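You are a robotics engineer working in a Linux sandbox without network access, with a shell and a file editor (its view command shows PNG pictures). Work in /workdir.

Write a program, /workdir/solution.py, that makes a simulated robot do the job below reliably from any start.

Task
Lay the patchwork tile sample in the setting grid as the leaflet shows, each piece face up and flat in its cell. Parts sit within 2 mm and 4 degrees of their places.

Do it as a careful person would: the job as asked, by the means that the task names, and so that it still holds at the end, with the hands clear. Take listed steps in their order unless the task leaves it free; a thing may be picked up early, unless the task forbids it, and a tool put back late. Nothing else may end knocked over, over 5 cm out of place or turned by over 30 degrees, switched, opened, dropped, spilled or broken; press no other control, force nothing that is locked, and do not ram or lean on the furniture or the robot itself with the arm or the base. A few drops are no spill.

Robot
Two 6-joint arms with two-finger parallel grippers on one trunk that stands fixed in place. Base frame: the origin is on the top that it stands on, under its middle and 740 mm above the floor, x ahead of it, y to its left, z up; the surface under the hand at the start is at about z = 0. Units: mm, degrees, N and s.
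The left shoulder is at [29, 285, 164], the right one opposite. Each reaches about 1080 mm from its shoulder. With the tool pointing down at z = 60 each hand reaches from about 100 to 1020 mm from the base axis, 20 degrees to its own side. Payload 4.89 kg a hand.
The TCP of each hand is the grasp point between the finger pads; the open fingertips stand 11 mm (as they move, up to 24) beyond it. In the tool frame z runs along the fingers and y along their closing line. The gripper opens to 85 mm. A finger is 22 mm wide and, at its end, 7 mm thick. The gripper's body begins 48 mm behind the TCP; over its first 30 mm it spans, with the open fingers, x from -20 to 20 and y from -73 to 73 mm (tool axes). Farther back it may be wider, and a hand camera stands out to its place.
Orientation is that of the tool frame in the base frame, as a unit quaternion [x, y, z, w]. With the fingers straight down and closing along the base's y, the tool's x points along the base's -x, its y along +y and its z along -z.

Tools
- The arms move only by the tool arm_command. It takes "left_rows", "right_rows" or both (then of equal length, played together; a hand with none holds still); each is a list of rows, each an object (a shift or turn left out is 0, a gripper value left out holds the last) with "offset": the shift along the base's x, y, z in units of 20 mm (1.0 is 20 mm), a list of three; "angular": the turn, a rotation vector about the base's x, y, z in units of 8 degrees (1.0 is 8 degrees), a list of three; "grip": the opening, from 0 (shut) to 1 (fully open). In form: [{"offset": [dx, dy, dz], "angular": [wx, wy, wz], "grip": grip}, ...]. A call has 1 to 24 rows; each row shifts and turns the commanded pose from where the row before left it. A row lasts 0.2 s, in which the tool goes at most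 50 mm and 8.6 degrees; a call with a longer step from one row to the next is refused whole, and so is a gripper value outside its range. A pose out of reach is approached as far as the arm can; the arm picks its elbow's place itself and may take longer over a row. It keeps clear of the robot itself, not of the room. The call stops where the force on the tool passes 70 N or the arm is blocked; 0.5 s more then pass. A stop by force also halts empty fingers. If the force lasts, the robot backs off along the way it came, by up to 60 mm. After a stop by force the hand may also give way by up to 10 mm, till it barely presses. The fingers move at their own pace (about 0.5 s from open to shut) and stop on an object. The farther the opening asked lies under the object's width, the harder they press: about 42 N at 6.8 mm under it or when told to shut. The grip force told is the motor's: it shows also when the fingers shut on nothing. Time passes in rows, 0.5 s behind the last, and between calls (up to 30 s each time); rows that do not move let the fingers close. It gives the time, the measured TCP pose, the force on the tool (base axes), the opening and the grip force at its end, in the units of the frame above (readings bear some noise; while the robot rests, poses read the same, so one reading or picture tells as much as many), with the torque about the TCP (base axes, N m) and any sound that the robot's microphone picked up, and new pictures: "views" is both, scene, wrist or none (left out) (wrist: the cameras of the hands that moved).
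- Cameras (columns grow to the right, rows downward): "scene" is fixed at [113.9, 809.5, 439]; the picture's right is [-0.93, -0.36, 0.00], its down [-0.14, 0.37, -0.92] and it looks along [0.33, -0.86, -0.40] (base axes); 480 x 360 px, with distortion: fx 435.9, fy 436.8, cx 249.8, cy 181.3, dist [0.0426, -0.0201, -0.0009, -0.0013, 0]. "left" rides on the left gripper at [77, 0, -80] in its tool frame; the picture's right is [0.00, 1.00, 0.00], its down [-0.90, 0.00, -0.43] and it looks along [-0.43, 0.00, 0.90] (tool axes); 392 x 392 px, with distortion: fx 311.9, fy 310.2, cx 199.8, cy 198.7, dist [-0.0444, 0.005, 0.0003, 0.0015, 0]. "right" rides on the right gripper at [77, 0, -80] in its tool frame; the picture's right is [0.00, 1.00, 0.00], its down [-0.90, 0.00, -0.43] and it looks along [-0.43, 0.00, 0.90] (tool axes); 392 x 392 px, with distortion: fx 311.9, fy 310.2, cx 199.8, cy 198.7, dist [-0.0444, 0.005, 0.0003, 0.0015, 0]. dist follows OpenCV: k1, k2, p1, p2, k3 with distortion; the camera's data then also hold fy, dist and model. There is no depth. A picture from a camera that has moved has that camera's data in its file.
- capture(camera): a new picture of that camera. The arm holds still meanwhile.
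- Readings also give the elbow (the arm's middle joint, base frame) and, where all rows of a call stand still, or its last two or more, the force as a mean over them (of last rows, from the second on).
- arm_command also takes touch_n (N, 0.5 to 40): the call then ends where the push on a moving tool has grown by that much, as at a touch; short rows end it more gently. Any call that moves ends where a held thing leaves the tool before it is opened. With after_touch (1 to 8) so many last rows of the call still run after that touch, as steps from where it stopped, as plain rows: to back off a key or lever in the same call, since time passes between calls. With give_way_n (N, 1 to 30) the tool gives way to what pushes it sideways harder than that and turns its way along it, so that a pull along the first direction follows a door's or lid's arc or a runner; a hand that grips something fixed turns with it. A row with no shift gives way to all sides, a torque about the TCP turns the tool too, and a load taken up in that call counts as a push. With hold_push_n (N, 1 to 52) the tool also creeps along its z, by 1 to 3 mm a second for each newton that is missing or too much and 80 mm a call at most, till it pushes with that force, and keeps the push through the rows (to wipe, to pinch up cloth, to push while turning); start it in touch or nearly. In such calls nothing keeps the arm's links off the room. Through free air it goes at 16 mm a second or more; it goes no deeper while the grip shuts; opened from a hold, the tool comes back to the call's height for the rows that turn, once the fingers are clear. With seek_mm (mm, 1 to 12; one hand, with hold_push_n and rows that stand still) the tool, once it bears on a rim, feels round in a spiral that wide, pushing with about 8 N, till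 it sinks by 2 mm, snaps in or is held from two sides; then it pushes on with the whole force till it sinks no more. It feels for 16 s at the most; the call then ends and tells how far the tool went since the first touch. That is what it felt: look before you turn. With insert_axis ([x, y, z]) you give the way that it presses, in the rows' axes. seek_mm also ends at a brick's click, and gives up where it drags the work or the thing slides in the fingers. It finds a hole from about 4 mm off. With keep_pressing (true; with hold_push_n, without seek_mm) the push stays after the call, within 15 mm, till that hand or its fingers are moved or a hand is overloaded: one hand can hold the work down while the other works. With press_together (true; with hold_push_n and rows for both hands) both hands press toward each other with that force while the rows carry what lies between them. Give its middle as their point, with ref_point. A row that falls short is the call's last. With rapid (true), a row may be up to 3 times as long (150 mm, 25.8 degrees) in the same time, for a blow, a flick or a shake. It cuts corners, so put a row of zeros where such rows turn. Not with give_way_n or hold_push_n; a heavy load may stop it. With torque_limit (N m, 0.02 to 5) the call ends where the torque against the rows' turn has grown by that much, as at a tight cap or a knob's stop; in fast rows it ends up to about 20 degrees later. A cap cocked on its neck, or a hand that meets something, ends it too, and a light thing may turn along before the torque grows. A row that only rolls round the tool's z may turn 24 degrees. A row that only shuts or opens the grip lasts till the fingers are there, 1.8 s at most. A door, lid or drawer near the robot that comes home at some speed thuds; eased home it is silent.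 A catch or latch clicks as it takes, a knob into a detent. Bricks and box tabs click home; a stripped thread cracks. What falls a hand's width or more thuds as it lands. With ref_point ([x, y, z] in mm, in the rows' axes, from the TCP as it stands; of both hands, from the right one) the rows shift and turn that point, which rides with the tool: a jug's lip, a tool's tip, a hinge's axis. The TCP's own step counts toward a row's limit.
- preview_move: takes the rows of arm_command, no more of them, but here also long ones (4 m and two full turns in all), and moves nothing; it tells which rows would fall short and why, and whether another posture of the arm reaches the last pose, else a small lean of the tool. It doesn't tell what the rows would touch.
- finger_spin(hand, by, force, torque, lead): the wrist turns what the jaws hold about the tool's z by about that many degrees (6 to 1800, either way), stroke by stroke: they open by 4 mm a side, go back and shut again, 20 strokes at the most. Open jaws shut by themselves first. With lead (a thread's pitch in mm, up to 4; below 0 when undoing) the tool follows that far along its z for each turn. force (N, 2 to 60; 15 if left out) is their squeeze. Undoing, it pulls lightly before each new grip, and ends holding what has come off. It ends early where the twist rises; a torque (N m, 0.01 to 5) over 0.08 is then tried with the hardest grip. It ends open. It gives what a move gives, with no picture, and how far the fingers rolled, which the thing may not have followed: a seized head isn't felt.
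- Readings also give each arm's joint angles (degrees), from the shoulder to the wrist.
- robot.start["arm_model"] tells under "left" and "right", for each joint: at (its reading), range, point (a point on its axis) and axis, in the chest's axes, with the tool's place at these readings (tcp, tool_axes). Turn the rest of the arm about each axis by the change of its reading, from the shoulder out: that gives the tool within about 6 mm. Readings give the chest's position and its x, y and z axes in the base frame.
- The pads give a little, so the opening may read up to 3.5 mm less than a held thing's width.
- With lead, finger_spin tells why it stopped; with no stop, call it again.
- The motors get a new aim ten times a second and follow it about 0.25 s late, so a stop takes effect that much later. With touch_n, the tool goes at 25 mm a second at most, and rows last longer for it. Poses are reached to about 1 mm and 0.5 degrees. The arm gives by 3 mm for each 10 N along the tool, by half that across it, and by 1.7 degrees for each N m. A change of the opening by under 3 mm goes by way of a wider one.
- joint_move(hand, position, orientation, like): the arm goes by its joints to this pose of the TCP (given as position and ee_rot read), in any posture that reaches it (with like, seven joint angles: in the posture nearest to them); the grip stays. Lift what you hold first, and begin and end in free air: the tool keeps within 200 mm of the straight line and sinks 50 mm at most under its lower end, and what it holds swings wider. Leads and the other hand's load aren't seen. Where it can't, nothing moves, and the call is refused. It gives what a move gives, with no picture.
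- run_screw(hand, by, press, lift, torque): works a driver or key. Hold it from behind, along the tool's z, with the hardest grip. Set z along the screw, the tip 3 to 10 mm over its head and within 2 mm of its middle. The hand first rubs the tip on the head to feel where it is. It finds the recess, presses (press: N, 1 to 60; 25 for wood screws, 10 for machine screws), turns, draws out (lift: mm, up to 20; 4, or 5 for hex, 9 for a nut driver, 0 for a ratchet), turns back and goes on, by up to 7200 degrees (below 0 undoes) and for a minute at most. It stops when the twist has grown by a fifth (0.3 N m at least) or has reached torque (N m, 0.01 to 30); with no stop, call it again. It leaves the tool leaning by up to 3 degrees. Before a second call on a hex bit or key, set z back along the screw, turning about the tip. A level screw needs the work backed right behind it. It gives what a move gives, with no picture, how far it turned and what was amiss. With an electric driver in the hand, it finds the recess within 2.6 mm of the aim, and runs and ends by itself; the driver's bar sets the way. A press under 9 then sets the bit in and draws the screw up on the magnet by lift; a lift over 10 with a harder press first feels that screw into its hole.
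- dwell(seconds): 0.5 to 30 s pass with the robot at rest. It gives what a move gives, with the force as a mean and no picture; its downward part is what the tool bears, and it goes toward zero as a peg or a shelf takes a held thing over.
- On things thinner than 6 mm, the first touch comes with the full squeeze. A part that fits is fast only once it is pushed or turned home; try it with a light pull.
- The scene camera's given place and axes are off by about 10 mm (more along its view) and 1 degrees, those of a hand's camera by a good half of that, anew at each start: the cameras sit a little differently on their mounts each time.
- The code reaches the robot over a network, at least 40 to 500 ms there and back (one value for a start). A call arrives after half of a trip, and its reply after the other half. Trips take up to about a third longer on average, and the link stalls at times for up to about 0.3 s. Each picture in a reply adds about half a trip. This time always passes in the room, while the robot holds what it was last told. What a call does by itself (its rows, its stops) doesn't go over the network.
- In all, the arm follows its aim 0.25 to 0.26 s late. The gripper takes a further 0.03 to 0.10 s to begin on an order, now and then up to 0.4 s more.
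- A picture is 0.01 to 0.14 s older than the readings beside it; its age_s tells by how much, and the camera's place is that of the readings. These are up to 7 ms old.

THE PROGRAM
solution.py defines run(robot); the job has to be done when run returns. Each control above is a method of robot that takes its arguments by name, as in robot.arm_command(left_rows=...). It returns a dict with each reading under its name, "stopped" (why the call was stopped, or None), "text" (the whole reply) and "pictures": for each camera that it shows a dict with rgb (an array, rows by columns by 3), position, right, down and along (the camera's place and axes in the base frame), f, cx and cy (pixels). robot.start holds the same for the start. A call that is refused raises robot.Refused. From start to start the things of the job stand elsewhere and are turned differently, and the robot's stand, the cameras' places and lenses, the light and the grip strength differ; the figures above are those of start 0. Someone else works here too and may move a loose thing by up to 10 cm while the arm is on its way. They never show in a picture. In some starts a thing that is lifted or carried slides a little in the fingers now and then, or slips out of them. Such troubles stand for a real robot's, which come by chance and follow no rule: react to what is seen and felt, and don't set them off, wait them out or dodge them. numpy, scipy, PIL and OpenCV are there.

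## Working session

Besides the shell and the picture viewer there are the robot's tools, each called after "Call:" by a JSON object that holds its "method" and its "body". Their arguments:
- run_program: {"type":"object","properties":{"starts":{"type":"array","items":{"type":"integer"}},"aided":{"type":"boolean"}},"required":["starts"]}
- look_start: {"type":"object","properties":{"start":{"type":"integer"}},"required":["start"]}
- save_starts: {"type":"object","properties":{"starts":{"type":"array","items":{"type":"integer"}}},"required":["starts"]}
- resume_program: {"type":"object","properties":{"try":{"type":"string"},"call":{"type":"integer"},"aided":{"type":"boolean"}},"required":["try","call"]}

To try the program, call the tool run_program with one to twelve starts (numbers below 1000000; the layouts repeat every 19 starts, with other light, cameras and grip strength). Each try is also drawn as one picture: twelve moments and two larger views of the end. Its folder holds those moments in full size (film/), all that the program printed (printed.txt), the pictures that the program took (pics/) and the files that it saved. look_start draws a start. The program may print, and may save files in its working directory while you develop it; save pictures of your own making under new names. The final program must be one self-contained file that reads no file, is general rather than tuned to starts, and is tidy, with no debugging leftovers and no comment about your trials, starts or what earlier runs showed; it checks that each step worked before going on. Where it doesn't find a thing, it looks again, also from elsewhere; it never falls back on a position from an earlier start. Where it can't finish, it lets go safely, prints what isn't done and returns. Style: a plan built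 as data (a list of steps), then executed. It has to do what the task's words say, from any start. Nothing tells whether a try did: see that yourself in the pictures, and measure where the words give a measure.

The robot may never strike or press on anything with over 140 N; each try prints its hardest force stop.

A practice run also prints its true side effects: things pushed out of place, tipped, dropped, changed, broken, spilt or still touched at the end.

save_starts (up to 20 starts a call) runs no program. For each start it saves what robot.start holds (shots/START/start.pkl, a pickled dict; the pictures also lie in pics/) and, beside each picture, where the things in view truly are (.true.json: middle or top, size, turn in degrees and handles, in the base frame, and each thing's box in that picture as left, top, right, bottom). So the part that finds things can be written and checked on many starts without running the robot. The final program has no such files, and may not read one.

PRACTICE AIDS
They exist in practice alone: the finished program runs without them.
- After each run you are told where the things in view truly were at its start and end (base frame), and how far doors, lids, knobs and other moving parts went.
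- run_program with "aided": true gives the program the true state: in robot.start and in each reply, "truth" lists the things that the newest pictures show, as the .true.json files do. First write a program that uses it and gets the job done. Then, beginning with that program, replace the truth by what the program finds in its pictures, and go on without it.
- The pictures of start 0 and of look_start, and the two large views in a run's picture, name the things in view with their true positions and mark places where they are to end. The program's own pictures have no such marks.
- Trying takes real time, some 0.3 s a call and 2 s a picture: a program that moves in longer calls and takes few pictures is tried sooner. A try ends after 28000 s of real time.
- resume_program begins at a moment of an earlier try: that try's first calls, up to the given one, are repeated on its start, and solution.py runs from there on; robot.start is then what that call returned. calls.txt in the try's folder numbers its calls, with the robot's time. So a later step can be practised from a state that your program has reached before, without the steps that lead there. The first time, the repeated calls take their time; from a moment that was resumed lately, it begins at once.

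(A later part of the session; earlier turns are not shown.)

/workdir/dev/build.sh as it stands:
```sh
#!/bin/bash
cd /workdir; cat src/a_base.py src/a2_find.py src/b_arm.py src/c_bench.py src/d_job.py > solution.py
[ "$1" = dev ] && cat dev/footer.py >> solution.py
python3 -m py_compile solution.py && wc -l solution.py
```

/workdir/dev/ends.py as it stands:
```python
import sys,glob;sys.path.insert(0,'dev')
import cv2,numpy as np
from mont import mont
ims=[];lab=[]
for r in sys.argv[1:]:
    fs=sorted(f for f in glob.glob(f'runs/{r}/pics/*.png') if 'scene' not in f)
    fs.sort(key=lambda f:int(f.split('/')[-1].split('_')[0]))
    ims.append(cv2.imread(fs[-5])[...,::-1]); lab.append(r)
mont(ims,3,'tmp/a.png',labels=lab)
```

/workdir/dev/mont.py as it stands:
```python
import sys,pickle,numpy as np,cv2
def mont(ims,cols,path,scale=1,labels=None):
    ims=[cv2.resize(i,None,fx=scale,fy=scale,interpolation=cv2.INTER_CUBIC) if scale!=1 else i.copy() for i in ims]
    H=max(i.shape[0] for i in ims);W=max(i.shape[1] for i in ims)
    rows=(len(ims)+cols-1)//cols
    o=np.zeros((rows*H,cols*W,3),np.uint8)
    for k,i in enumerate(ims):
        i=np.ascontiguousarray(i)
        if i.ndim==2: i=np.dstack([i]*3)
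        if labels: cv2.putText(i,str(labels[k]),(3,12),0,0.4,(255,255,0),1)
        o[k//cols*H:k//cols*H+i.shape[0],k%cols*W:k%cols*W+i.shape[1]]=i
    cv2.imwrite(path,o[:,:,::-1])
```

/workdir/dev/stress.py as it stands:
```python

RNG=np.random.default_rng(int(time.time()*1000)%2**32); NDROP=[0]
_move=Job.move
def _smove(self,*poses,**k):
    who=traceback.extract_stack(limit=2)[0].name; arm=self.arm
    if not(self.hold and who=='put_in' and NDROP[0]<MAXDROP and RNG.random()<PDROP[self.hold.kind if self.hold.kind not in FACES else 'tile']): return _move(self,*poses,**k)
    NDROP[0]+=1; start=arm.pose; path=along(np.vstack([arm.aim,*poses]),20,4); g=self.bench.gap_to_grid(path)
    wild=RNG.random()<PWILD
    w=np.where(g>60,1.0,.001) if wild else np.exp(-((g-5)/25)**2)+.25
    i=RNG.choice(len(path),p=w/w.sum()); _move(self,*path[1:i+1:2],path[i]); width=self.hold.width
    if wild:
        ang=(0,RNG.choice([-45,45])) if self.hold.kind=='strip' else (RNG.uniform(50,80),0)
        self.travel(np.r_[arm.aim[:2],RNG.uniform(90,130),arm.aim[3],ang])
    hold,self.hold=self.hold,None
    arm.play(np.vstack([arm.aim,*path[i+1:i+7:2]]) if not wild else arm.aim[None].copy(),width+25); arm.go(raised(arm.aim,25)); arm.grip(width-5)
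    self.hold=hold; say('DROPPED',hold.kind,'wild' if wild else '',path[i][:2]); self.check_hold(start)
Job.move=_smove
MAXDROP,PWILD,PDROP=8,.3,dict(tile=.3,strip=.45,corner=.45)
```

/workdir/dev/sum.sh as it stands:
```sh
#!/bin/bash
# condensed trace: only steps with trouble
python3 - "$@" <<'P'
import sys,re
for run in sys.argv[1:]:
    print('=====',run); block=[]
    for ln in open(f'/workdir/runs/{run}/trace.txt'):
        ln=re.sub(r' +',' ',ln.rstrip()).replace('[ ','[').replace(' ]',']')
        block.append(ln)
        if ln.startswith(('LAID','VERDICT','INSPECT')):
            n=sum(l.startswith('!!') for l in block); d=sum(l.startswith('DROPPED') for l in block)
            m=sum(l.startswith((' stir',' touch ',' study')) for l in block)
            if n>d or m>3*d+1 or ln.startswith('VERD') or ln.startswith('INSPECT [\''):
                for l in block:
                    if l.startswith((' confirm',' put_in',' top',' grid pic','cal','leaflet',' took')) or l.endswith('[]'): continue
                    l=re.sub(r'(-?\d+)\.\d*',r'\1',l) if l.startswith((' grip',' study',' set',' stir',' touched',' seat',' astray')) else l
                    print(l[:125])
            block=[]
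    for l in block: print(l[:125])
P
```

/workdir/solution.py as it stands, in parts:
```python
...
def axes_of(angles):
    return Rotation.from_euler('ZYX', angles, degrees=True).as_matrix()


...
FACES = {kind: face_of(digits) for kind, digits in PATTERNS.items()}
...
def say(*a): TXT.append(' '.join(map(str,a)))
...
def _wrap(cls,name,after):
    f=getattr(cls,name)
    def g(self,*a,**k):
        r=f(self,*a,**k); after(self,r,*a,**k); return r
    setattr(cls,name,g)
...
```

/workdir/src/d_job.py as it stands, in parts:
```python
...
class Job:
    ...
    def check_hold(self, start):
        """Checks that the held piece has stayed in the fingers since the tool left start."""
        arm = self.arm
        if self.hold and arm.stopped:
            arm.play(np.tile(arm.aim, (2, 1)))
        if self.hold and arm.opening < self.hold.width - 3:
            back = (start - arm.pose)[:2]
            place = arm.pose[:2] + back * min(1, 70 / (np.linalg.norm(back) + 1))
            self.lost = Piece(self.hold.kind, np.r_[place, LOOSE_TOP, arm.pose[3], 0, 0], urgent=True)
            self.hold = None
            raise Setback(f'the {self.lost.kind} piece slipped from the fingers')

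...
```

View /workdir/tmp/a.png

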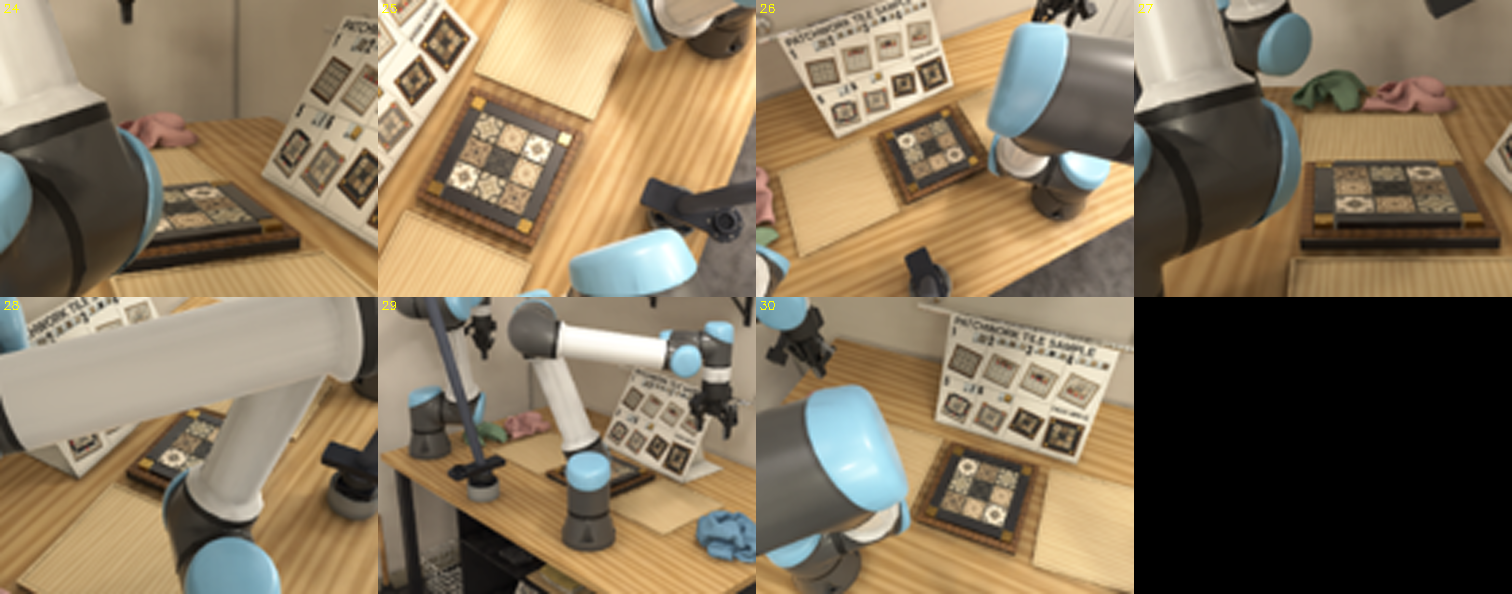

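View /workdir/runs/025_start29/film.png

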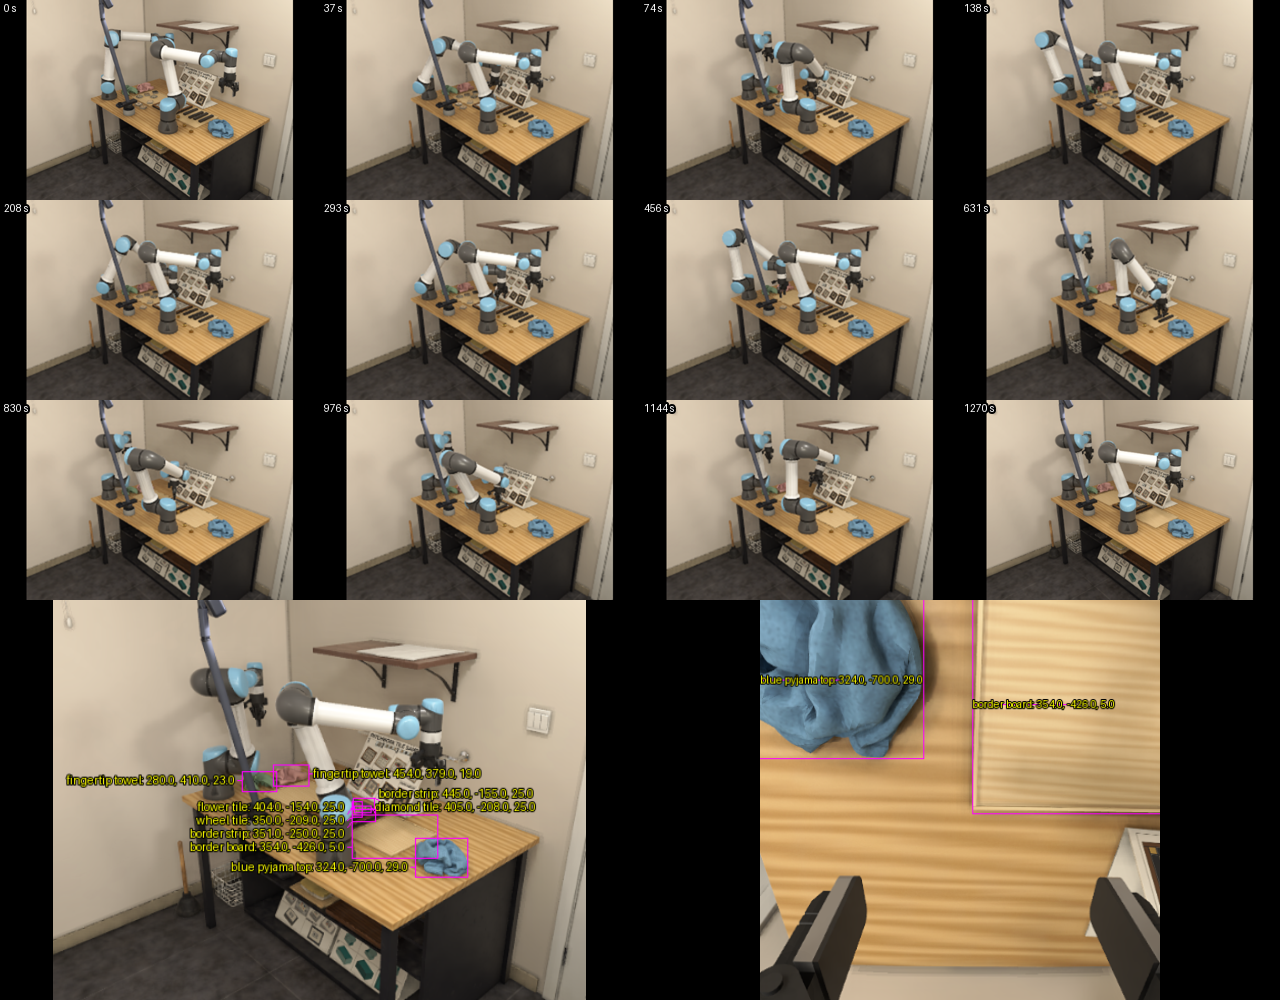

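```bash
cd /workdir; find runs -name log.pkl | tr '\n' ' '; echo; for f in runs/02[23]_*/trace.txt runs/019_*/trace.txt; do awk -v f=$f '/^DROPPED (strip|corner)|(strip|corner) piece slipped/{if(!p)d=$0; p=1} p&&/study (strip|corner) True/&&/err/{print substr(f,6,12), d, "|", $0; p=0}' $f; done | sed 's/  */ /g; s/\[ /[/g; s/!! .*: the//; s/piece slipped from the fingers//' | cut -c1-190
```

```text
runs/011_start15/log.pkl runs/011_start18/log.pkl runs/010_start5/log.pkl runs/010_start7/log.pkl runs/011_start16/log.pkl runs/010_start6/log.pkl runs/010_start4/log.pkl runs/003_start0/log.pkl runs/011_start11/log.pkl runs/011_start13/log.pkl runs/011_start14/log.pkl runs/017_start2/log.pkl runs/009_start0/log.pkl runs/010_start2/log.pkl runs/017_start11/log.pkl runs/011_start10/log.pkl runs/010_start3/log.pkl runs/021_start1/log.pkl runs/011_start17/log.pkl runs/010_start9/log.pkl runs/021_start0/log.pkl runs/010_start8/log.pkl runs/017_start17/log.pkl runs/011_start12/log.pkl runs/010_start1/log.pkl runs/005_start0/log.pkl runs/013_start0/log.pkl 
022_start13/ DROPPED strip wild [388.2 -386. ] | study strip True [388.3 -374.9 20. 177.2 0.1 -1.1] 1.67 pic 94 err [0.3 0.2 0. 0.2]
022_start13/ DROPPED strip wild [386.8 -355. ] | study strip True [385.7 -366.9 19.6 177.5 -0.1 -1.5] 1.73 pic 100 err [0.7 0.3 -0.4 0.5]
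022_start13/ DROPPED strip [382.6 -328. ] | study strip True [383.3 -328.4 20.1 178.1 -0.2 -0.9] 1.72 pic 106 err [0.3 -0.2 0.1 0.1]
022_start13/ DROPPED strip [366.3 -60.1] | study strip True [366.5 -60.2 35.2 179.7 2.7 -1. ] 1.36 pic 112 err [-0.2 -0. 1.2 -0.3]
022_start13/ DROPPED strip [369.9 -288.2] | study strip True [373.5 -246.9 23.9 -0.4 -0.6 -11.6] 1.4 pic 122 err [3.5 50.7 5.1 14.6] TILT 90
022_start5/t DROPPED strip [412.9 -58.2] | study strip True [417.6 -62.9 37.3 -152.1 -0.3 1. ] 0.82 pic 139 err [-0.4 -0. 0.3 -0.1]
022_start5/t DROPPED strip wild [175.1 -197.9] | study strip True [153.3 -196.9 14.2 109.1 -0.2 -1.5] 1.71 pic 149 err [0.5 0.2 0.2 0.1]
022_start5/t DROPPED strip [377.4 -182.1] | study strip True [378.4 -181.2 33.4 178.3 0.4 -1.5] 1.68 pic 159 err [-0.6 -0.1 -0.6 0.3]
022_start5/t DROPPED strip [367.7 -68.7] | study strip True [367.9 -69. 37.1 0.2 -0.2 -2.2] 1.48 pic 165 err [-1.1 -0.2 0.1 0.2]
022_start5/t DROPPED strip [254.7 63.6] | study strip True [254.4 62.6 34.7 91.4 -2.5 -4.5] 1.34 pic 198 err [-0.1 -0.1 -0.3 0.4]
022_start7/t DROPPED strip [393. -312.4] | study strip True [393.3 -316.4 22.8 11.1 -1. 6.3] 1.64 pic 96 err [0.3 0.4 -0.1 0.1] TILT 7
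022_start7/t  strip  # 479 | study strip True [393.3 -318.1 22.7 11.5 -0.7 6.3] 1.61 pic 100 err [0.2 0.7 -0.3 0.5] TILT 6
022_start7/t DROPPED strip [445. -138.1] | study strip True [351.5 -52.5 5. 0.6 0.1 -87.3] 1.24 pic 106 err [-93.4 79.5 -22.3 0.6]
023_start13/ DROPPED strip [407.6 -287.2] | study strip True [345. -256.7 28.5 0. 0.6 61.7] 1.52 pic 119 err [-70.1 53.5 10.2 -8. ] TILT 19
023_start13/  strip  # 645 | study strip True [368.1 -245.5 29.6 0. 0.2 -36.2] 1.17 pic 134 err [-35.9 49.4 12. 3. ] TILT 30
023_start13/  strip  # 756 | study strip True [441.6 -306.3 6.3 -181.6 -0.2 -88.5] 0.71 pic 154 err [-0.2 -1.3 -4.9 0.4] TILT 26
023_start13/ DROPPED strip [371.5 -307.6] | study strip True [365.4 -245.5 29.7 0. 0.3 -37. ] 1.22 pic 184 err [-8.6 41.2 12.1 2. ] TILT 90
023_start13/ DROPPED strip [260.3 -194.7] | study strip True [354.9 -245.2 28.1 -0.6 -2.9 -36. ] 1.68 pic 222 err [93.1 -57.3 -14.6 -34.6] TILT 169
023_start13/ DROPPED strip [308.5 -297.1] | study strip True [320.5 -314.4 29.3 25.2 -5.6 12.6] 1.7 pic 241 err [0.4 0.3 -0.5 -0.8] TILT 13
023_start14/  corner  # 1030 | study corner True [221.1 120.9 12.3 87. -1.4 89. ] 0.86 pic 206 err [0.1 0.3 0.1 2. ] TILT 90
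023_start14/  corner  # 1184 | study corner True [394. -315.5 19.7 59.7 -2.1 0.7] 1.6 pic 228 err [237.1 -49.2 5.7 -38.3]
023_start3/t DROPPED corner [307.9 -177.8] | study corner True [313.6 -203.2 18.5 72.6 26.2 -8.9] 1.75 pic 148 err [-0.3 -0.4 -0.7 -3.4] TILT 155
023_start3/t  corner  # 866 | study corner True [185.7 -139.3 13.6 40.1 -0.8 -0.5] 1.72 pic 159 err [-0.1 -0.3 -0.4 0.1] TILT 180
023_start3/t DROPPED corner [282.9 -72.7] | study corner True [282.6 -72.8 45.7 24. 0.2 0.8] 1.87 pic 166 err [-0.4 0.3 -0.3 -0. ] TILT 180
023_start3/t DROPPED corner [347.9 -24.1] | study corner True [347.1 -21.4 45.5 14.5 -0.9 0.6] 2.06 pic 173 err [0.2 -0.3 -0.5 -0.5] TILT 180
023_start3/t  corner  # 1078 | study corner True [191.2 -177. 13.6 12.5 -0.5 1.1] 1.54 pic 194 err [0.2 0.1 -0.4 -0.5]
023_start3/t  corner  # 1116 | study corner True [209.9 -40.1 11.9 74. -0.8 89.8] 0.54 pic 218 err [0.2 -0.2 -0.2 -0. ] TILT 90
023_start5/t DROPPED strip [410.7 -66.8] | study strip True [443.8 61.5 38.9 91.4 -7.1 -0.3] 0.51 pic 127 err [-1.2 -0.6 4. 1.4]
023_start7/t DROPPED strip [310.5 -304.7] | study strip True [320. -317.1 30.1 30.8 -6.2 7.8] 1.63 pic 91 err [0.2 0.1 0.2 -1.2] TILT 11
023_start7/t DROPPED strip [226.2 -113.3] | study strip True [226.3 -113.4 37.5 83.9 -0.4 1.5] 1.72 pic 110 err [0.2 0.7 0.5 -0.1]
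023_start7/t DROPPED strip [235.9 -121.9] | study strip True [236.3 -120.6 37.9 85.4 -0.1 1. ] 1.65 pic 117 err [0.2 0.5 0.9 0.4]
023_start7/t DROPPED corner [268. -313.] | study corner True [266.6 -310.8 23.1 81.9 -1.2 1.2] 1.66 pic 140 err [-0.6 0.4 0.1 -0.1]
023_start7/t  corner  # 755 | study corner True [270.8 -307.5 8.7 0.7 -3.3 85.4] 1.21 pic 147 err [0.8 -1.6 -2.8 0.7] TILT 27
023_start7/t DROPPED corner [203.5 -83.7] | study corner True [203.6 -83.6 14. 38.5 -1.1 -1.2] 1.45 pic 165 err [-0.2 0.4 0. 0.5] TILT 180
023_start7/t  corner  # 894 | study corner True [203.2 -86. 14.4 30. -1.6 0.2] 1.66 pic 172 err [0.3 0.1 0.4 1. ] TILT 180
023_start7/t DROPPED corner [213.3 -78.6] | study corner True [182.7 -104.3 13.4 70.8 -0.8 0.7] 1.57 pic 182 err [-0.3 0.8 -0.6 -0.2]
023_start8/t DROPPED strip [372.1 -94.8] | study strip True [372.6 -94.2 44.9 0.4 -0.6 -0.8] 1.6 pic 106 err [-0.3 -0.3 -1.1 0.4]
023_start8/t DROPPED corner wild [273.9 -191.9] | study corner True [243. -197.5 13.6 -177.2 0.3 -1.3] 1.6 pic 129 err [0.1 -0.3 -0.4 -0.2]
023_start8/t DROPPED corner wild [411.4 -157.2] | study corner True [412.3 -155.9 45.5 18.7 -0.6 0.9] 1.84 pic 136 err [0.3 0.2 -0.5 -0.3]
023_start8/t DROPPED corner [264.1 -193.2] | study corner True [262.6 -192.5 12.6 154. -1.2 89.6] 0.54 pic 167 err [-0.5 0.2 0.5 -1. ] TILT 90
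```

Call:
{"method": "run_program", "body": {"starts": [31,32,33,34,35,36,37]}}

```text
start 31: the program ran to its end; ended at 1085 s after 629 calls; force stops 0; side effects: none; picture: runs/026_start31/film.png
truly, at the start (base frame, mm): star tile middle [350.0, 335.0, 13.0], turned -92.0 degrees; flower tile middle [397.0, 258.0, 13.0], turned -107.0 degrees; diamond tile middle [137.0, 314.0, 7.0], turned 174.0 degrees; diamond tile middle [171.0, 107.0, 7.0], turned -5.0 degrees; scroll tile middle [432.0, 417.0, 13.0], turned -90.0 degrees; wheel tile middle [166.0, 187.0, 7.0], turned 154.0 degrees; flower tile middle [273.0, 395.0, 13.0], turned -9.0 degrees; wheel tile middle [432.0, 335.0, 13.0], turned -90.0 degrees; star tile middle [350.0, 417.0, 13.0], turned -88.0 degrees; border strip middle [144.0, -67.0, 7.0], turned -163.0 degrees; corner piece middle [158.0, -324.0, 7.0], turned -15.0 degrees; border strip middle [382.0, -206.0, 13.0], turned -90.0 degrees; corner piece middle [274.0, -274.0, 13.0], turned -115.0 degrees; border strip middle [382.0, -263.0, 13.0], turned -90.0 degrees; corner piece middle [199.0, -284.0, 7.0], turned -179.0 degrees; border strip middle [382.0, -320.0, 13.0], turned -90.0 degrees
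truly, at the end (base frame, mm): star tile middle [404.0, 99.0, 25.0], turned -90.0 degrees; flower tile middle [404.0, 45.0, 25.0], turned -90.0 degrees; diamond tile middle [350.0, 99.0, 25.0], turned -180.0 degrees; diamond tile middle [404.0, -9.0, 25.0], turned -1.0 degrees; scroll tile middle [350.0, 45.0, 25.0], turned -90.0 degrees; wheel tile middle [350.0, -9.0, 25.0], turned 180.0 degrees; flower tile middle [296.0, 99.0, 25.0], turned 0.0 degrees; wheel tile middle [296.0, 45.0, 25.0], turned -90.0 degrees; star tile middle [296.0, -9.0, 25.0], turned 180.0 degrees; border strip middle [445.0, 45.0, 25.0], turned 180.0 degrees; border strip middle [350.0, 140.0, 25.0], turned -90.0 degrees; border strip middle [350.0, -50.0, 25.0], turned -90.0 degrees; corner piece middle [445.0, 140.0, 25.0], turned 180.0 degrees; corner piece middle [445.0, -50.0, 25.0], turned -179.0 degrees; fingertip towel middle [454.0, 579.0, 19.0]; blue pyjama top middle [324.0, -500.0, 29.0]
All pieces are laid.
0 setbacks

start 32: the program ran to its end; ended at 983 s after 660 calls; force stops 0; side effects: none; picture: runs/026_start32/film.png
truly, at the start (base frame, mm): star tile middle [79.0, 190.0, 7.0], turned 114.0 degrees; flower tile middle [359.0, 183.0, 13.0], turned 0.0 degrees; diamond tile middle [144.0, 3.0, 7.0], turned -94.0 degrees; diamond tile middle [165.0, -100.0, 7.0], turned 79.0 degrees; scroll tile middle [291.0, 45.0, 13.0], turned 129.0 degrees; wheel tile middle [163.0, 127.0, 7.0], turned -137.0 degrees; flower tile middle [441.0, 56.0, 13.0], turned 10.0 degrees; wheel tile middle [426.0, 232.0, 13.0], turned -10.0 degrees; star tile middle [574.0, 130.0, 7.0], turned 41.0 degrees; border strip middle [393.0, -348.0, 13.0],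 turned -93.0 degrees; corner piece middle [161.0, -582.0, 7.0], turned -25.0 degrees; border strip middle [390.0, -405.0, 13.0], turned -93.0 degrees; border strip middle [387.0, -462.0, 13.0], turned -93.0 degrees; corner piece middle [231.0, -568.0, 7.0], turned 80.0 degrees; border strip middle [385.0, -519.0, 13.0], turned -93.0 degrees; corner piece middle [270.0, -404.0, 13.0], turned 51.0 degrees
truly, at the end (base frame, mm): star tile middle [296.0, -209.0, 25.0], turned 90.0 degrees; flower tile middle [296.0, -101.0, 25.0], turned -90.0 degrees; diamond tile middle [350.0, -101.0, 25.0], turned -180.0 degrees; diamond tile middle [404.0, -209.0, 25.0], turned 0.0 degrees; scroll tile middle [350.0, -155.0, 25.0], turned 90.0 degrees; wheel tile middle [350.0, -209.0, 25.0], turned -180.0 degrees; flower tile middle [405.0, -155.0, 25.0], turned -90.0 degrees; wheel tile middle [296.0, -155.0, 25.0], turned -90.0 degrees; star tile middle [404.0, -101.0, 25.0], turned 90.0 degrees; border strip middle [445.0, -155.0, 25.0], turned 0.0 degrees; corner piece middle [255.0, -250.0, 25.0], turned -90.0 degrees; border strip middle [350.0, -59.0, 25.0], turned -90.0 degrees; corner piece middle [445.0, -60.0, 25.0], turned 90.0 degrees; border strip middle [350.0, -250.0, 25.0], turned -90.0 degrees; corner piece middle [255.0, -60.0, 25.0], turned -180.0 degrees; border strip middle [255.0, -155.0, 25.0], turned 0.0 degrees
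All pieces are laid.
1 setbacks

start 33: the program ran to its end; ended at 765 s after 567 calls; force stops 0; side effects: none; picture: runs/026_start33/film.png
truly, at the start (base frame, mm): star tile middle [408.0, 331.0, 13.0], turned -156.0 degrees; flower tile middle [432.0, 253.0, 13.0], turned -90.0 degrees; diamond tile middle [163.0, 280.0, 7.0], turned 90.0 degrees; diamond tile middle [350.0, 253.0, 13.0], turned -92.0 degrees; scroll tile middle [432.0, 417.0, 13.0], turned -90.0 degrees; wheel tile middle [268.0, 253.0, 13.0], turned -88.0 degrees; flower tile middle [263.0, 354.0, 13.0], turned -86.0 degrees; wheel tile middle [570.0, 369.0, 7.0], turned 53.0 degrees; star tile middle [350.0, 417.0, 13.0], turned -88.0 degrees; border strip middle [382.0, -149.0, 13.0], turned -90.0 degrees; corner piece middle [132.0, -120.0, 7.0], turned 117.0 degrees; border strip middle [382.0, -206.0, 13.0], turned -90.0 degrees; corner piece middle [183.0, 51.0, 7.0], turned 144.0 degrees; border strip middle [382.0, -263.0, 13.0], turned -90.0 degrees; corner piece middle [157.0, -266.0, 7.0], turned 8.0 degrees; border strip middle [382.0, -320.0, 13.0], turned -90.0 degrees
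truly, at the end (base frame, mm): star tile middle [404.0, 99.0, 25.0], turned -180.0 degrees; flower tile middle [405.0, 45.0, 25.0], turned -90.0 degrees; diamond tile middle [350.0, 99.0, 25.0], turned 90.0 degrees; diamond tile middle [404.0, -9.0, 25.0], turned -90.0 degrees; scroll tile middle [350.0, 45.0, 25.0], turned -90.0 degrees; wheel tile middle [350.0, -9.0, 25.0], turned -90.0 degrees; flower tile middle [296.0, 99.0, 25.0], turned -90.0 degrees; wheel tile middle [296.0, 45.0, 25.0], turned 0.0 degrees; star tile middle [296.0, -9.0, 25.0], turned -180.0 degrees; border strip middle [445.0, 45.0, 25.0], turned 0.0 degrees; corner piece middle [255.0, -50.0, 25.0], turned 90.0 degrees; border strip middle [350.0, 140.0, 25.0], turned -90.0 degrees; corner piece middle [445.0, 140.0, 25.0], turned 90.0 degrees; border strip middle [350.0, -50.0, 25.0], turned -90.0 degrees; corner piece middle [445.0, -50.0, 25.0], turned 0.0 degrees; border strip middle [255.0, 45.0, 25.0], turned 0.0 degrees
All pieces are laid.
0 setbacks

start 34: the program ran to its end; ended at 886 s after 638 calls; force stops 0; side effects: none; picture: runs/026_start34/film.png
truly, at the start (base frame, mm): star tile middle [96.0, 187.0, 7.0], turned -126.0 degrees; flower tile middle [495.0, 257.0, 7.0], turned 174.0 degrees; diamond tile middle [218.0, 367.0, 13.0], turned -88.0 degrees; diamond tile middle [86.0, 285.0, 7.0], turned 138.0 degrees; scroll tile middle [382.0, 367.0, 13.0], turned -90.0 degrees; wheel tile middle [218.0, 203.0, 13.0], turned -88.0 degrees; flower tile middle [312.0, 270.0, 13.0], turned -16.0 degrees; wheel tile middle [288.0, 189.0, 13.0], turned -6.0 degrees; star tile middle [316.0, 353.0, 13.0], turned -90.0 degrees; border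 strip middle [298.0, -188.0, 13.0], turned 92.0 degrees; corner piece middle [77.0, -123.0, 7.0], turned 79.0 degrees; border strip middle [332.0, -256.0, 13.0], turned -90.0 degrees; corner piece middle [220.0, -426.0, 7.0], turned -28.0 degrees; border strip middle [332.0, -313.0, 13.0], turned -90.0 degrees; border strip middle [332.0, -370.0, 13.0], turned -90.0 degrees; corner piece middle [126.0, -207.0, 7.0], turned 124.0 degrees
truly, at the end (base frame, mm): star tile middle [354.0, 49.0, 25.0], turned -90.0 degrees; flower tile middle [246.0, 49.0, 25.0], turned -90.0 degrees; diamond tile middle [300.0, 49.0, 25.0], turned -180.0 degrees; diamond tile middle [354.0, -59.0, 25.0], turned 180.0 degrees; scroll tile middle [300.0, -5.0, 25.0], turned -90.0 degrees; wheel tile middle [246.0, -5.0, 25.0], turned -180.0 degrees; flower tile middle [354.0, -5.0, 25.0], turned 0.0 degrees; wheel tile middle [300.0, -59.0, 25.0], turned -90.0 degrees; star tile middle [246.0, -59.0, 25.0], turned -180.0 degrees; border strip middle [395.0, -5.0, 25.0], turned 180.0 degrees; corner piece middle [396.0, -100.0, 25.0], turned 0.0 degrees; border strip middle [300.0, 90.0, 25.0], turned -90.0 degrees; corner piece middle [205.0, -100.0, 25.0], turned 0.0 degrees; border strip middle [300.0, -100.0, 25.0], turned -90.0 degrees; corner piece middle [205.0, 90.0, 25.0], turned 180.0 degrees; border strip middle [205.0, -5.0, 25.0], turned 0.0 degrees
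All pieces are laid.
1 setbacks

start 35: the program ran to its end; ended at 951 s after 670 calls; force stops 0; side effects: none; picture: runs/026_start35/film.png
truly, at the start (base frame, mm): star tile middle [364.0, 213.0, 13.0], turned -179.0 degrees; flower tile middle [359.0, 124.0, 13.0], turned -3.0 degrees; diamond tile middle [147.0, 11.0, 7.0], turned 176.0 degrees; diamond tile middle [136.0, 255.0, 7.0], turned -96.0 degrees; scroll tile middle [638.0, 158.0, 7.0], turned -158.0 degrees; wheel tile middle [279.0, 73.0, 13.0], turned -101.0 degrees; flower tile middle [155.0, 152.0, 7.0], turned 78.0 degrees; wheel tile middle [434.0, 98.0, 13.0], turned -7.0 degrees; star tile middle [353.0, 41.0, 13.0], turned 171.0 degrees; border strip middle [382.0, -349.0, 13.0], turned -90.0 degrees; border strip middle [382.0, -406.0, 13.0], turned -90.0 degrees; corner piece middle [263.0, -361.0, 13.0], turned 29.0 degrees; border strip middle [382.0, -463.0, 13.0], turned -90.0 degrees; corner piece middle [256.0, -430.0, 13.0], turned -170.0 degrees; border strip middle [382.0, -520.0, 13.0], turned -90.0 degrees; corner piece middle [485.0, -600.0, 7.0], turned 132.0 degrees
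truly, at the end (base frame, mm): star tile middle [296.0, -209.0, 25.0], turned 90.0 degrees; flower tile middle [404.0, -155.0, 25.0], turned -90.0 degrees; diamond tile middle [404.0, -209.0, 25.0], turned -180.0 degrees; diamond tile middle [350.0, -101.0, 25.0], turned -180.0 degrees; scroll tile middle [350.0, -155.0, 25.0], turned 90.0 degrees; wheel tile middle [350.0, -209.0, 25.0], turned 180.0 degrees; flower tile middle [297.0, -101.0, 25.0], turned 0.0 degrees; wheel tile middle [296.0, -155.0, 25.0], turned -90.0 degrees; star tile middle [405.0, -100.0, 25.0], turned 90.0 degrees; border strip middle [445.0, -155.0, 25.0], turned 0.0 degrees; corner piece middle [446.0, -60.0, 25.0], turned -90.0 degrees; border strip middle [351.0, -60.0, 25.0], turned -90.0 degrees; corner piece middle [255.0, -250.0, 25.0], turned 0.0 degrees; border strip middle [350.0, -250.0, 25.0], turned -90.0 degrees; corner piece middle [445.0, -250.0, 25.0], turned 179.0 degrees; border strip middle [255.0, -155.0, 25.0], turned 0.0 degrees
All pieces are laid.
1 setbacks

start 36: the program ran to its end; ended at 1071 s after 780 calls; force stops 0; side effects: none; picture: runs/026_start36/film.png
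truly, at the start (base frame, mm): star tile middle [288.0, 287.0, 13.0], turned -9.0 degrees; flower tile middle [112.0, 119.0, 7.0], turned 117.0 degrees; diamond tile middle [247.0, 193.0, 13.0], turned 28.0 degrees; scroll tile middle [575.0, 451.0, 7.0], turned 15.0 degrees; wheel tile middle [122.0, -55.0, 7.0], turned -92.0 degrees; wheel tile middle [403.0, 279.0, 13.0], turned 177.0 degrees; star tile middle [300.0, 367.0, 13.0], turned -88.0 degrees; border strip middle [332.0, -199.0, 13.0], turned -90.0 degrees; corner piece middle [198.0, -422.0, 11.0], turned -100.0 degrees; border strip middle [332.0, -257.0, 13.0], turned -90.0 degrees; corner piece middle [121.0, 11.0, 7.0], turned -18.0 degrees; border strip middle [287.0, -317.0, 13.0], turned 92.0 degrees; corner piece middle [245.0, -432.0, 7.0], turned -27.0 degrees; border strip middle [391.0, -441.0, 7.0], turned -89.0 degrees; corner piece middle [128.0, -290.0, 7.0], turned -10.0 degrees; tile leaflet middle [563.0, -7.0, 133.0], turned -91.0 degrees
truly, at the end (base frame, mm): star tile middle [354.0, 49.0, 25.0], turned 0.0 degrees; flower tile middle [354.0, -5.0, 25.0], turned 180.0 degrees; diamond tile middle [300.0, 49.0, 25.0], turned 90.0 degrees; diamond tile middle [354.0, -59.0, 25.0], turned 90.0 degrees; scroll tile middle [300.0, -5.0, 25.0], turned -90.0 degrees; wheel tile middle [300.0, -59.0, 25.0], turned -91.0 degrees; flower tile middle [246.0, 49.0, 25.0], turned 90.0 degrees; wheel tile middle [246.0, -5.0, 25.0], turned 90.0 degrees; star tile middle [246.0, -59.0, 25.0], turned -180.0 degrees; border strip middle [395.0, -5.0, 25.0], turned 0.0 degrees; corner piece middle [205.0, -100.0, 25.0], turned -90.0 degrees; border strip middle [300.0, 90.0, 25.0], turned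 -90.0 degrees; corner piece middle [395.0, 90.0, 25.0], turned -90.0 degrees; border strip middle [300.0, -100.0, 25.0], turned 90.0 degrees; corner piece middle [205.0, 90.0, 25.0], turned 0.0 degrees; border strip middle [205.0, -5.0, 25.0], turned 0.0 degrees
All pieces are laid.
0 setbacks

start 37: the program ran to its end; ended at 842 s after 611 calls; force stops 0; side effects: none; picture: runs/026_start37/film.png
truly, at the start (base frame, mm): star tile middle [262.0, 316.0, 13.0], turned 168.0 degrees; diamond tile middle [421.0, 146.0, 13.0], turned 36.0 degrees; scroll tile middle [608.0, 209.0, 7.0], turned -169.0 degrees; wheel tile middle [344.0, 133.0, 13.0], turned -92.0 degrees; flower tile middle [268.0, 235.0, 13.0], turned -92.0 degrees; wheel tile middle [432.0, 235.0, 13.0], turned -90.0 degrees; star tile middle [533.0, 333.0, 7.0], turned -83.0 degrees; border strip middle [382.0, -250.0, 13.0], turned -90.0 degrees; corner piece middle [175.0, -298.0, 7.0], turned 159.0 degrees; border strip middle [382.0, -307.0, 13.0], turned -90.0 degrees; corner piece middle [236.0, -230.0, 13.0], turned -9.0 degrees; border strip middle [382.0, -363.0, 13.0], turned -90.0 degrees; corner piece middle [276.0, -441.0, 13.0], turned -98.0 degrees; border strip middle [382.0, -420.0, 13.0], turned -90.0 degrees; tile board middle [350.0, 235.0, 5.0], turned -90.0 degrees; tile leaflet middle [651.0, -76.0, 133.0], turned -92.0 degrees
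truly, at the end (base frame, mm): star tile middle [404.0, -1.0, 25.0], turned 179.0 degrees; flower tile middle [296.0, -1.0, 25.0], turned 180.0 degrees; diamond tile middle [350.0, -1.0, 25.0], turned 180.0 degrees; diamond tile middle [404.0, -109.0, 25.0], turned 91.0 degrees; scroll tile middle [350.0, -55.0, 25.0], turned -90.0 degrees; wheel tile middle [350.0, -109.0, 25.0], turned -180.0 degrees; flower tile middle [404.0, -55.0, 25.0], turned -90.0 degrees; wheel tile middle [296.0, -55.0, 25.0], turned -180.0 degrees; star tile middle [296.0, -109.0, 25.0], turned -180.0 degrees; border strip middle [445.0, -55.0, 25.0], turned 0.0 degrees; corner piece middle [445.0, -150.0, 25.0], turned 90.0 degrees; border strip middle [350.0, 40.0, 25.0], turned -90.0 degrees; corner piece middle [445.0, 40.0, 25.0], turned 0.0 degrees; border strip middle [350.0, -150.0, 25.0], turned -90.0 degrees; corner piece middle [255.0, -150.0, 25.0], turned -180.0 degrees; blue pyjama top middle [324.0, -600.0, 29.0]
All pieces are laid.
1 setbacks
```

```bash
cd /workdir; dev/sum.sh 026_start3{1..7}; grep -h INSPECT runs/026*/trace.txt | tr '\n' ' '; python3 dev/ends.py 026_start3{1..7}
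```

```text
===== 026_start31
!! All pieces are laid. # 629
===== 026_start32
 grip flower left [358 184 26 -0 0 0] turn 0 shift 0 open 63 sq True room 26 cost 0 legs 2 # 240
 astray left [295 -101 64 -90 -0 0] [324 27 67 -49 -0 0] stopped in row 8 (left hand): the held thing left the tool; the comm
!! near row, left: the flower piece slipped from the fingers # 250
 strangers pic 55 [(326, 45, 19, 45, 0, 0, 1.8), (326, 46, 23, 45, 0, 0, 1.7), (326, 48, 31, 45, 0, 0, 1.5)]
 study flower True [326 46 19 45 0 -1] 1 pic 58
 touch flower 0.2
 grip flower left [326 46 28 -44 0 0] turn -90 shift 0 open 63 sq True room 39 cost 0 legs 1 # 273
 seat pic 62 [296 -100 32 -0 0 0] 1
LAID near row, left t 641 # 297
!! All pieces are laid. # 660
===== 026_start33
!! All pieces are laid. # 567
===== 026_start34
 grip diamond left [218 368 29 2 30 0] turn 0 shift 0 open 63 sq False room 46 cost 14 legs 2 # 188
 set down [377 242 17 2 0 0] tool [2 30 -0] doubt False
 grip diamond left [377 242 26 2 0 0] turn 0 shift 0 open 63 sq True room 53 cost 0 legs 1 # 206
!! middle row, left: the diamond piece is not where it was # 210
 strangers pic 49 [(375, 302, 20, 1, 0, 0, 1.8), (375, 300, 26, 1, 0, 0, 1.7), (375, 298, 35, 1, 0, 0, 1.4)]
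 study diamond True [376 302 20 2 -1 -0] 1 pic 52
 touch diamond -0.2
 grip diamond left [376 302 29 92 0 0] turn 90 shift 0 open 63 sq True room 15 cost 1 legs 1 # 233
 seat pic 56 [299 48 32 -0 0 0] 1
LAID middle row, left t 504 # 254
!! All pieces are laid. # 638
===== 026_start35
 grip scroll left [637 158 23 22 0 0] turn 0 shift 0 open 63 sq True room 148 cost 0 legs 3 # 207
 astray left [350 -155 64 -89 -0 0] [451 190 65 22 -0 -0] stopped in row 8 (left hand): the held thing left the tool; the com
!! centre: the scroll piece slipped from the fingers # 218
 strangers pic 50 [(587, 168, 14, 20, 0, 0, 1.6)]
 study scroll True [587 168 13 20 0 0] 1 pic 53
 touch scroll 0.1
 grip scroll left [587 168 23 20 0 0] turn 0 shift 0 open 63 sq True room 110 cost 0 legs 3 # 243
 seat pic 57 [349 -155 30 0 0 0] 1
LAID centre t 622 # 265
!! All pieces are laid. # 670
===== 026_start36
 strangers pic 45 [(34, 294, 15, 41, 0, 0, 1.8)]
 study diamond True [33 295 14 41 -0 0] 1 pic 47
 touch diamond None
 grip diamond left [29 291 24 -138 40 0] turn -180 shift 0 open 63 sq False room 185 cost 15 legs 3 # 247
 set down [307 216 17 41 0 0] tool [-138 40 0] doubt False
 grip diamond left [307 216 26 -48 0 0] turn -90 shift 0 open 63 sq True room 60 cost 0 legs 1 # 266
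 seat pic 54 [299 49 32 0 0 0] 1
LAID middle row, left t 591 # 298
!! All pieces are laid. # 780
===== 026_start37
 grip star left [261 316 29 -11 10 0] turn -90 shift 0 open 63 sq True room 14 cost 1 legs 1 # 88
!! far row, left: the star piece is not where it was # 92
 strangers pic 31 [(329, 288, 20, 76, 0, 0, 1.7)]
 study star True [329 288 20 77 0 0] 1 pic 34
 touch star 0.1
 grip star left [329 288 29 -13 0 0] turn -90 shift 0 open 63 sq True room 16 cost 0 legs 1 # 115
 seat pic 38 [403 -1 33 -0 0 0] 1
LAID far row, left t 327 # 143
!! All pieces are laid. # 611
INSPECT [] INSPECT [] INSPECT [] INSPECT [] INSPECT [] INSPECT [] INSPECT [] 
```

View /workdir/tmp/a.png

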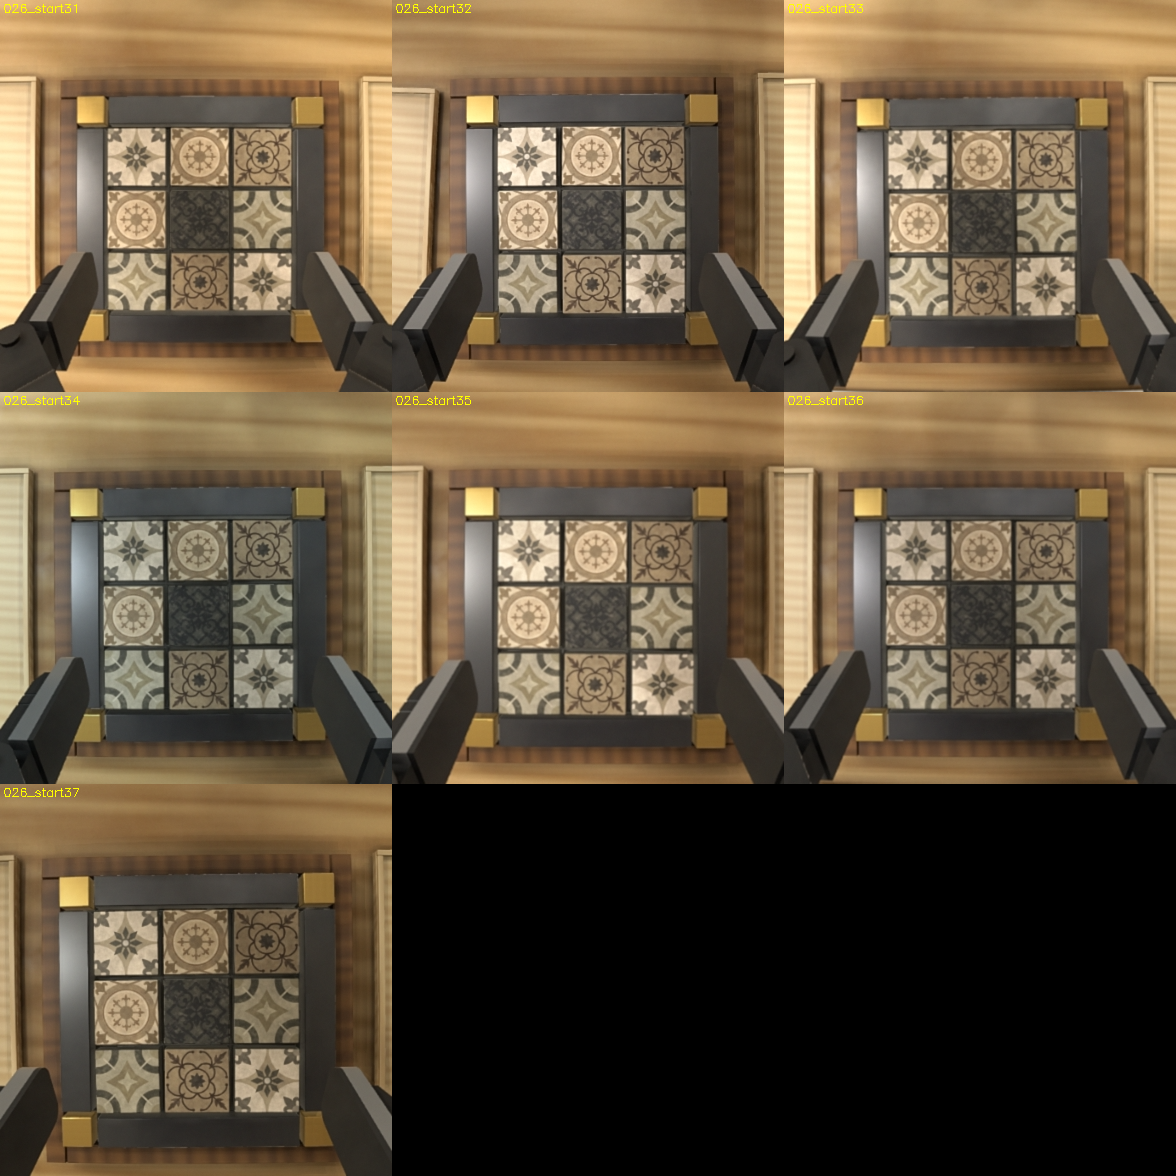

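```bash
cd /workdir; sed -i 's/^MAXDROP,PWILD,PDROP=.*/MAXDROP,PWILD,PDROP=6,.2,dict(tile=.08,strip=.4,corner=.6)/' dev/stress.py; tail -3 dev/stress.py
cat >> dev/stress.py <<'E'
_wrap(Bench,'face_side',lambda s,r,p,q:(p.kind not in FACES and axes_of(q[3:])[2,2]<.25) and say(' study-side',q[3:],'->',r[3:],'prior tilt',round(p.tilt)))
E
dev/build.sh dev && cat dev/stress.py >> solution.py; python3 -m py_compile solution.py
```

```text
Job.move=_smove
MAXDROP,PWILD,PDROP=6,.2,dict(tile=.08,strip=.4,corner=.6)

1835 solution.py
```

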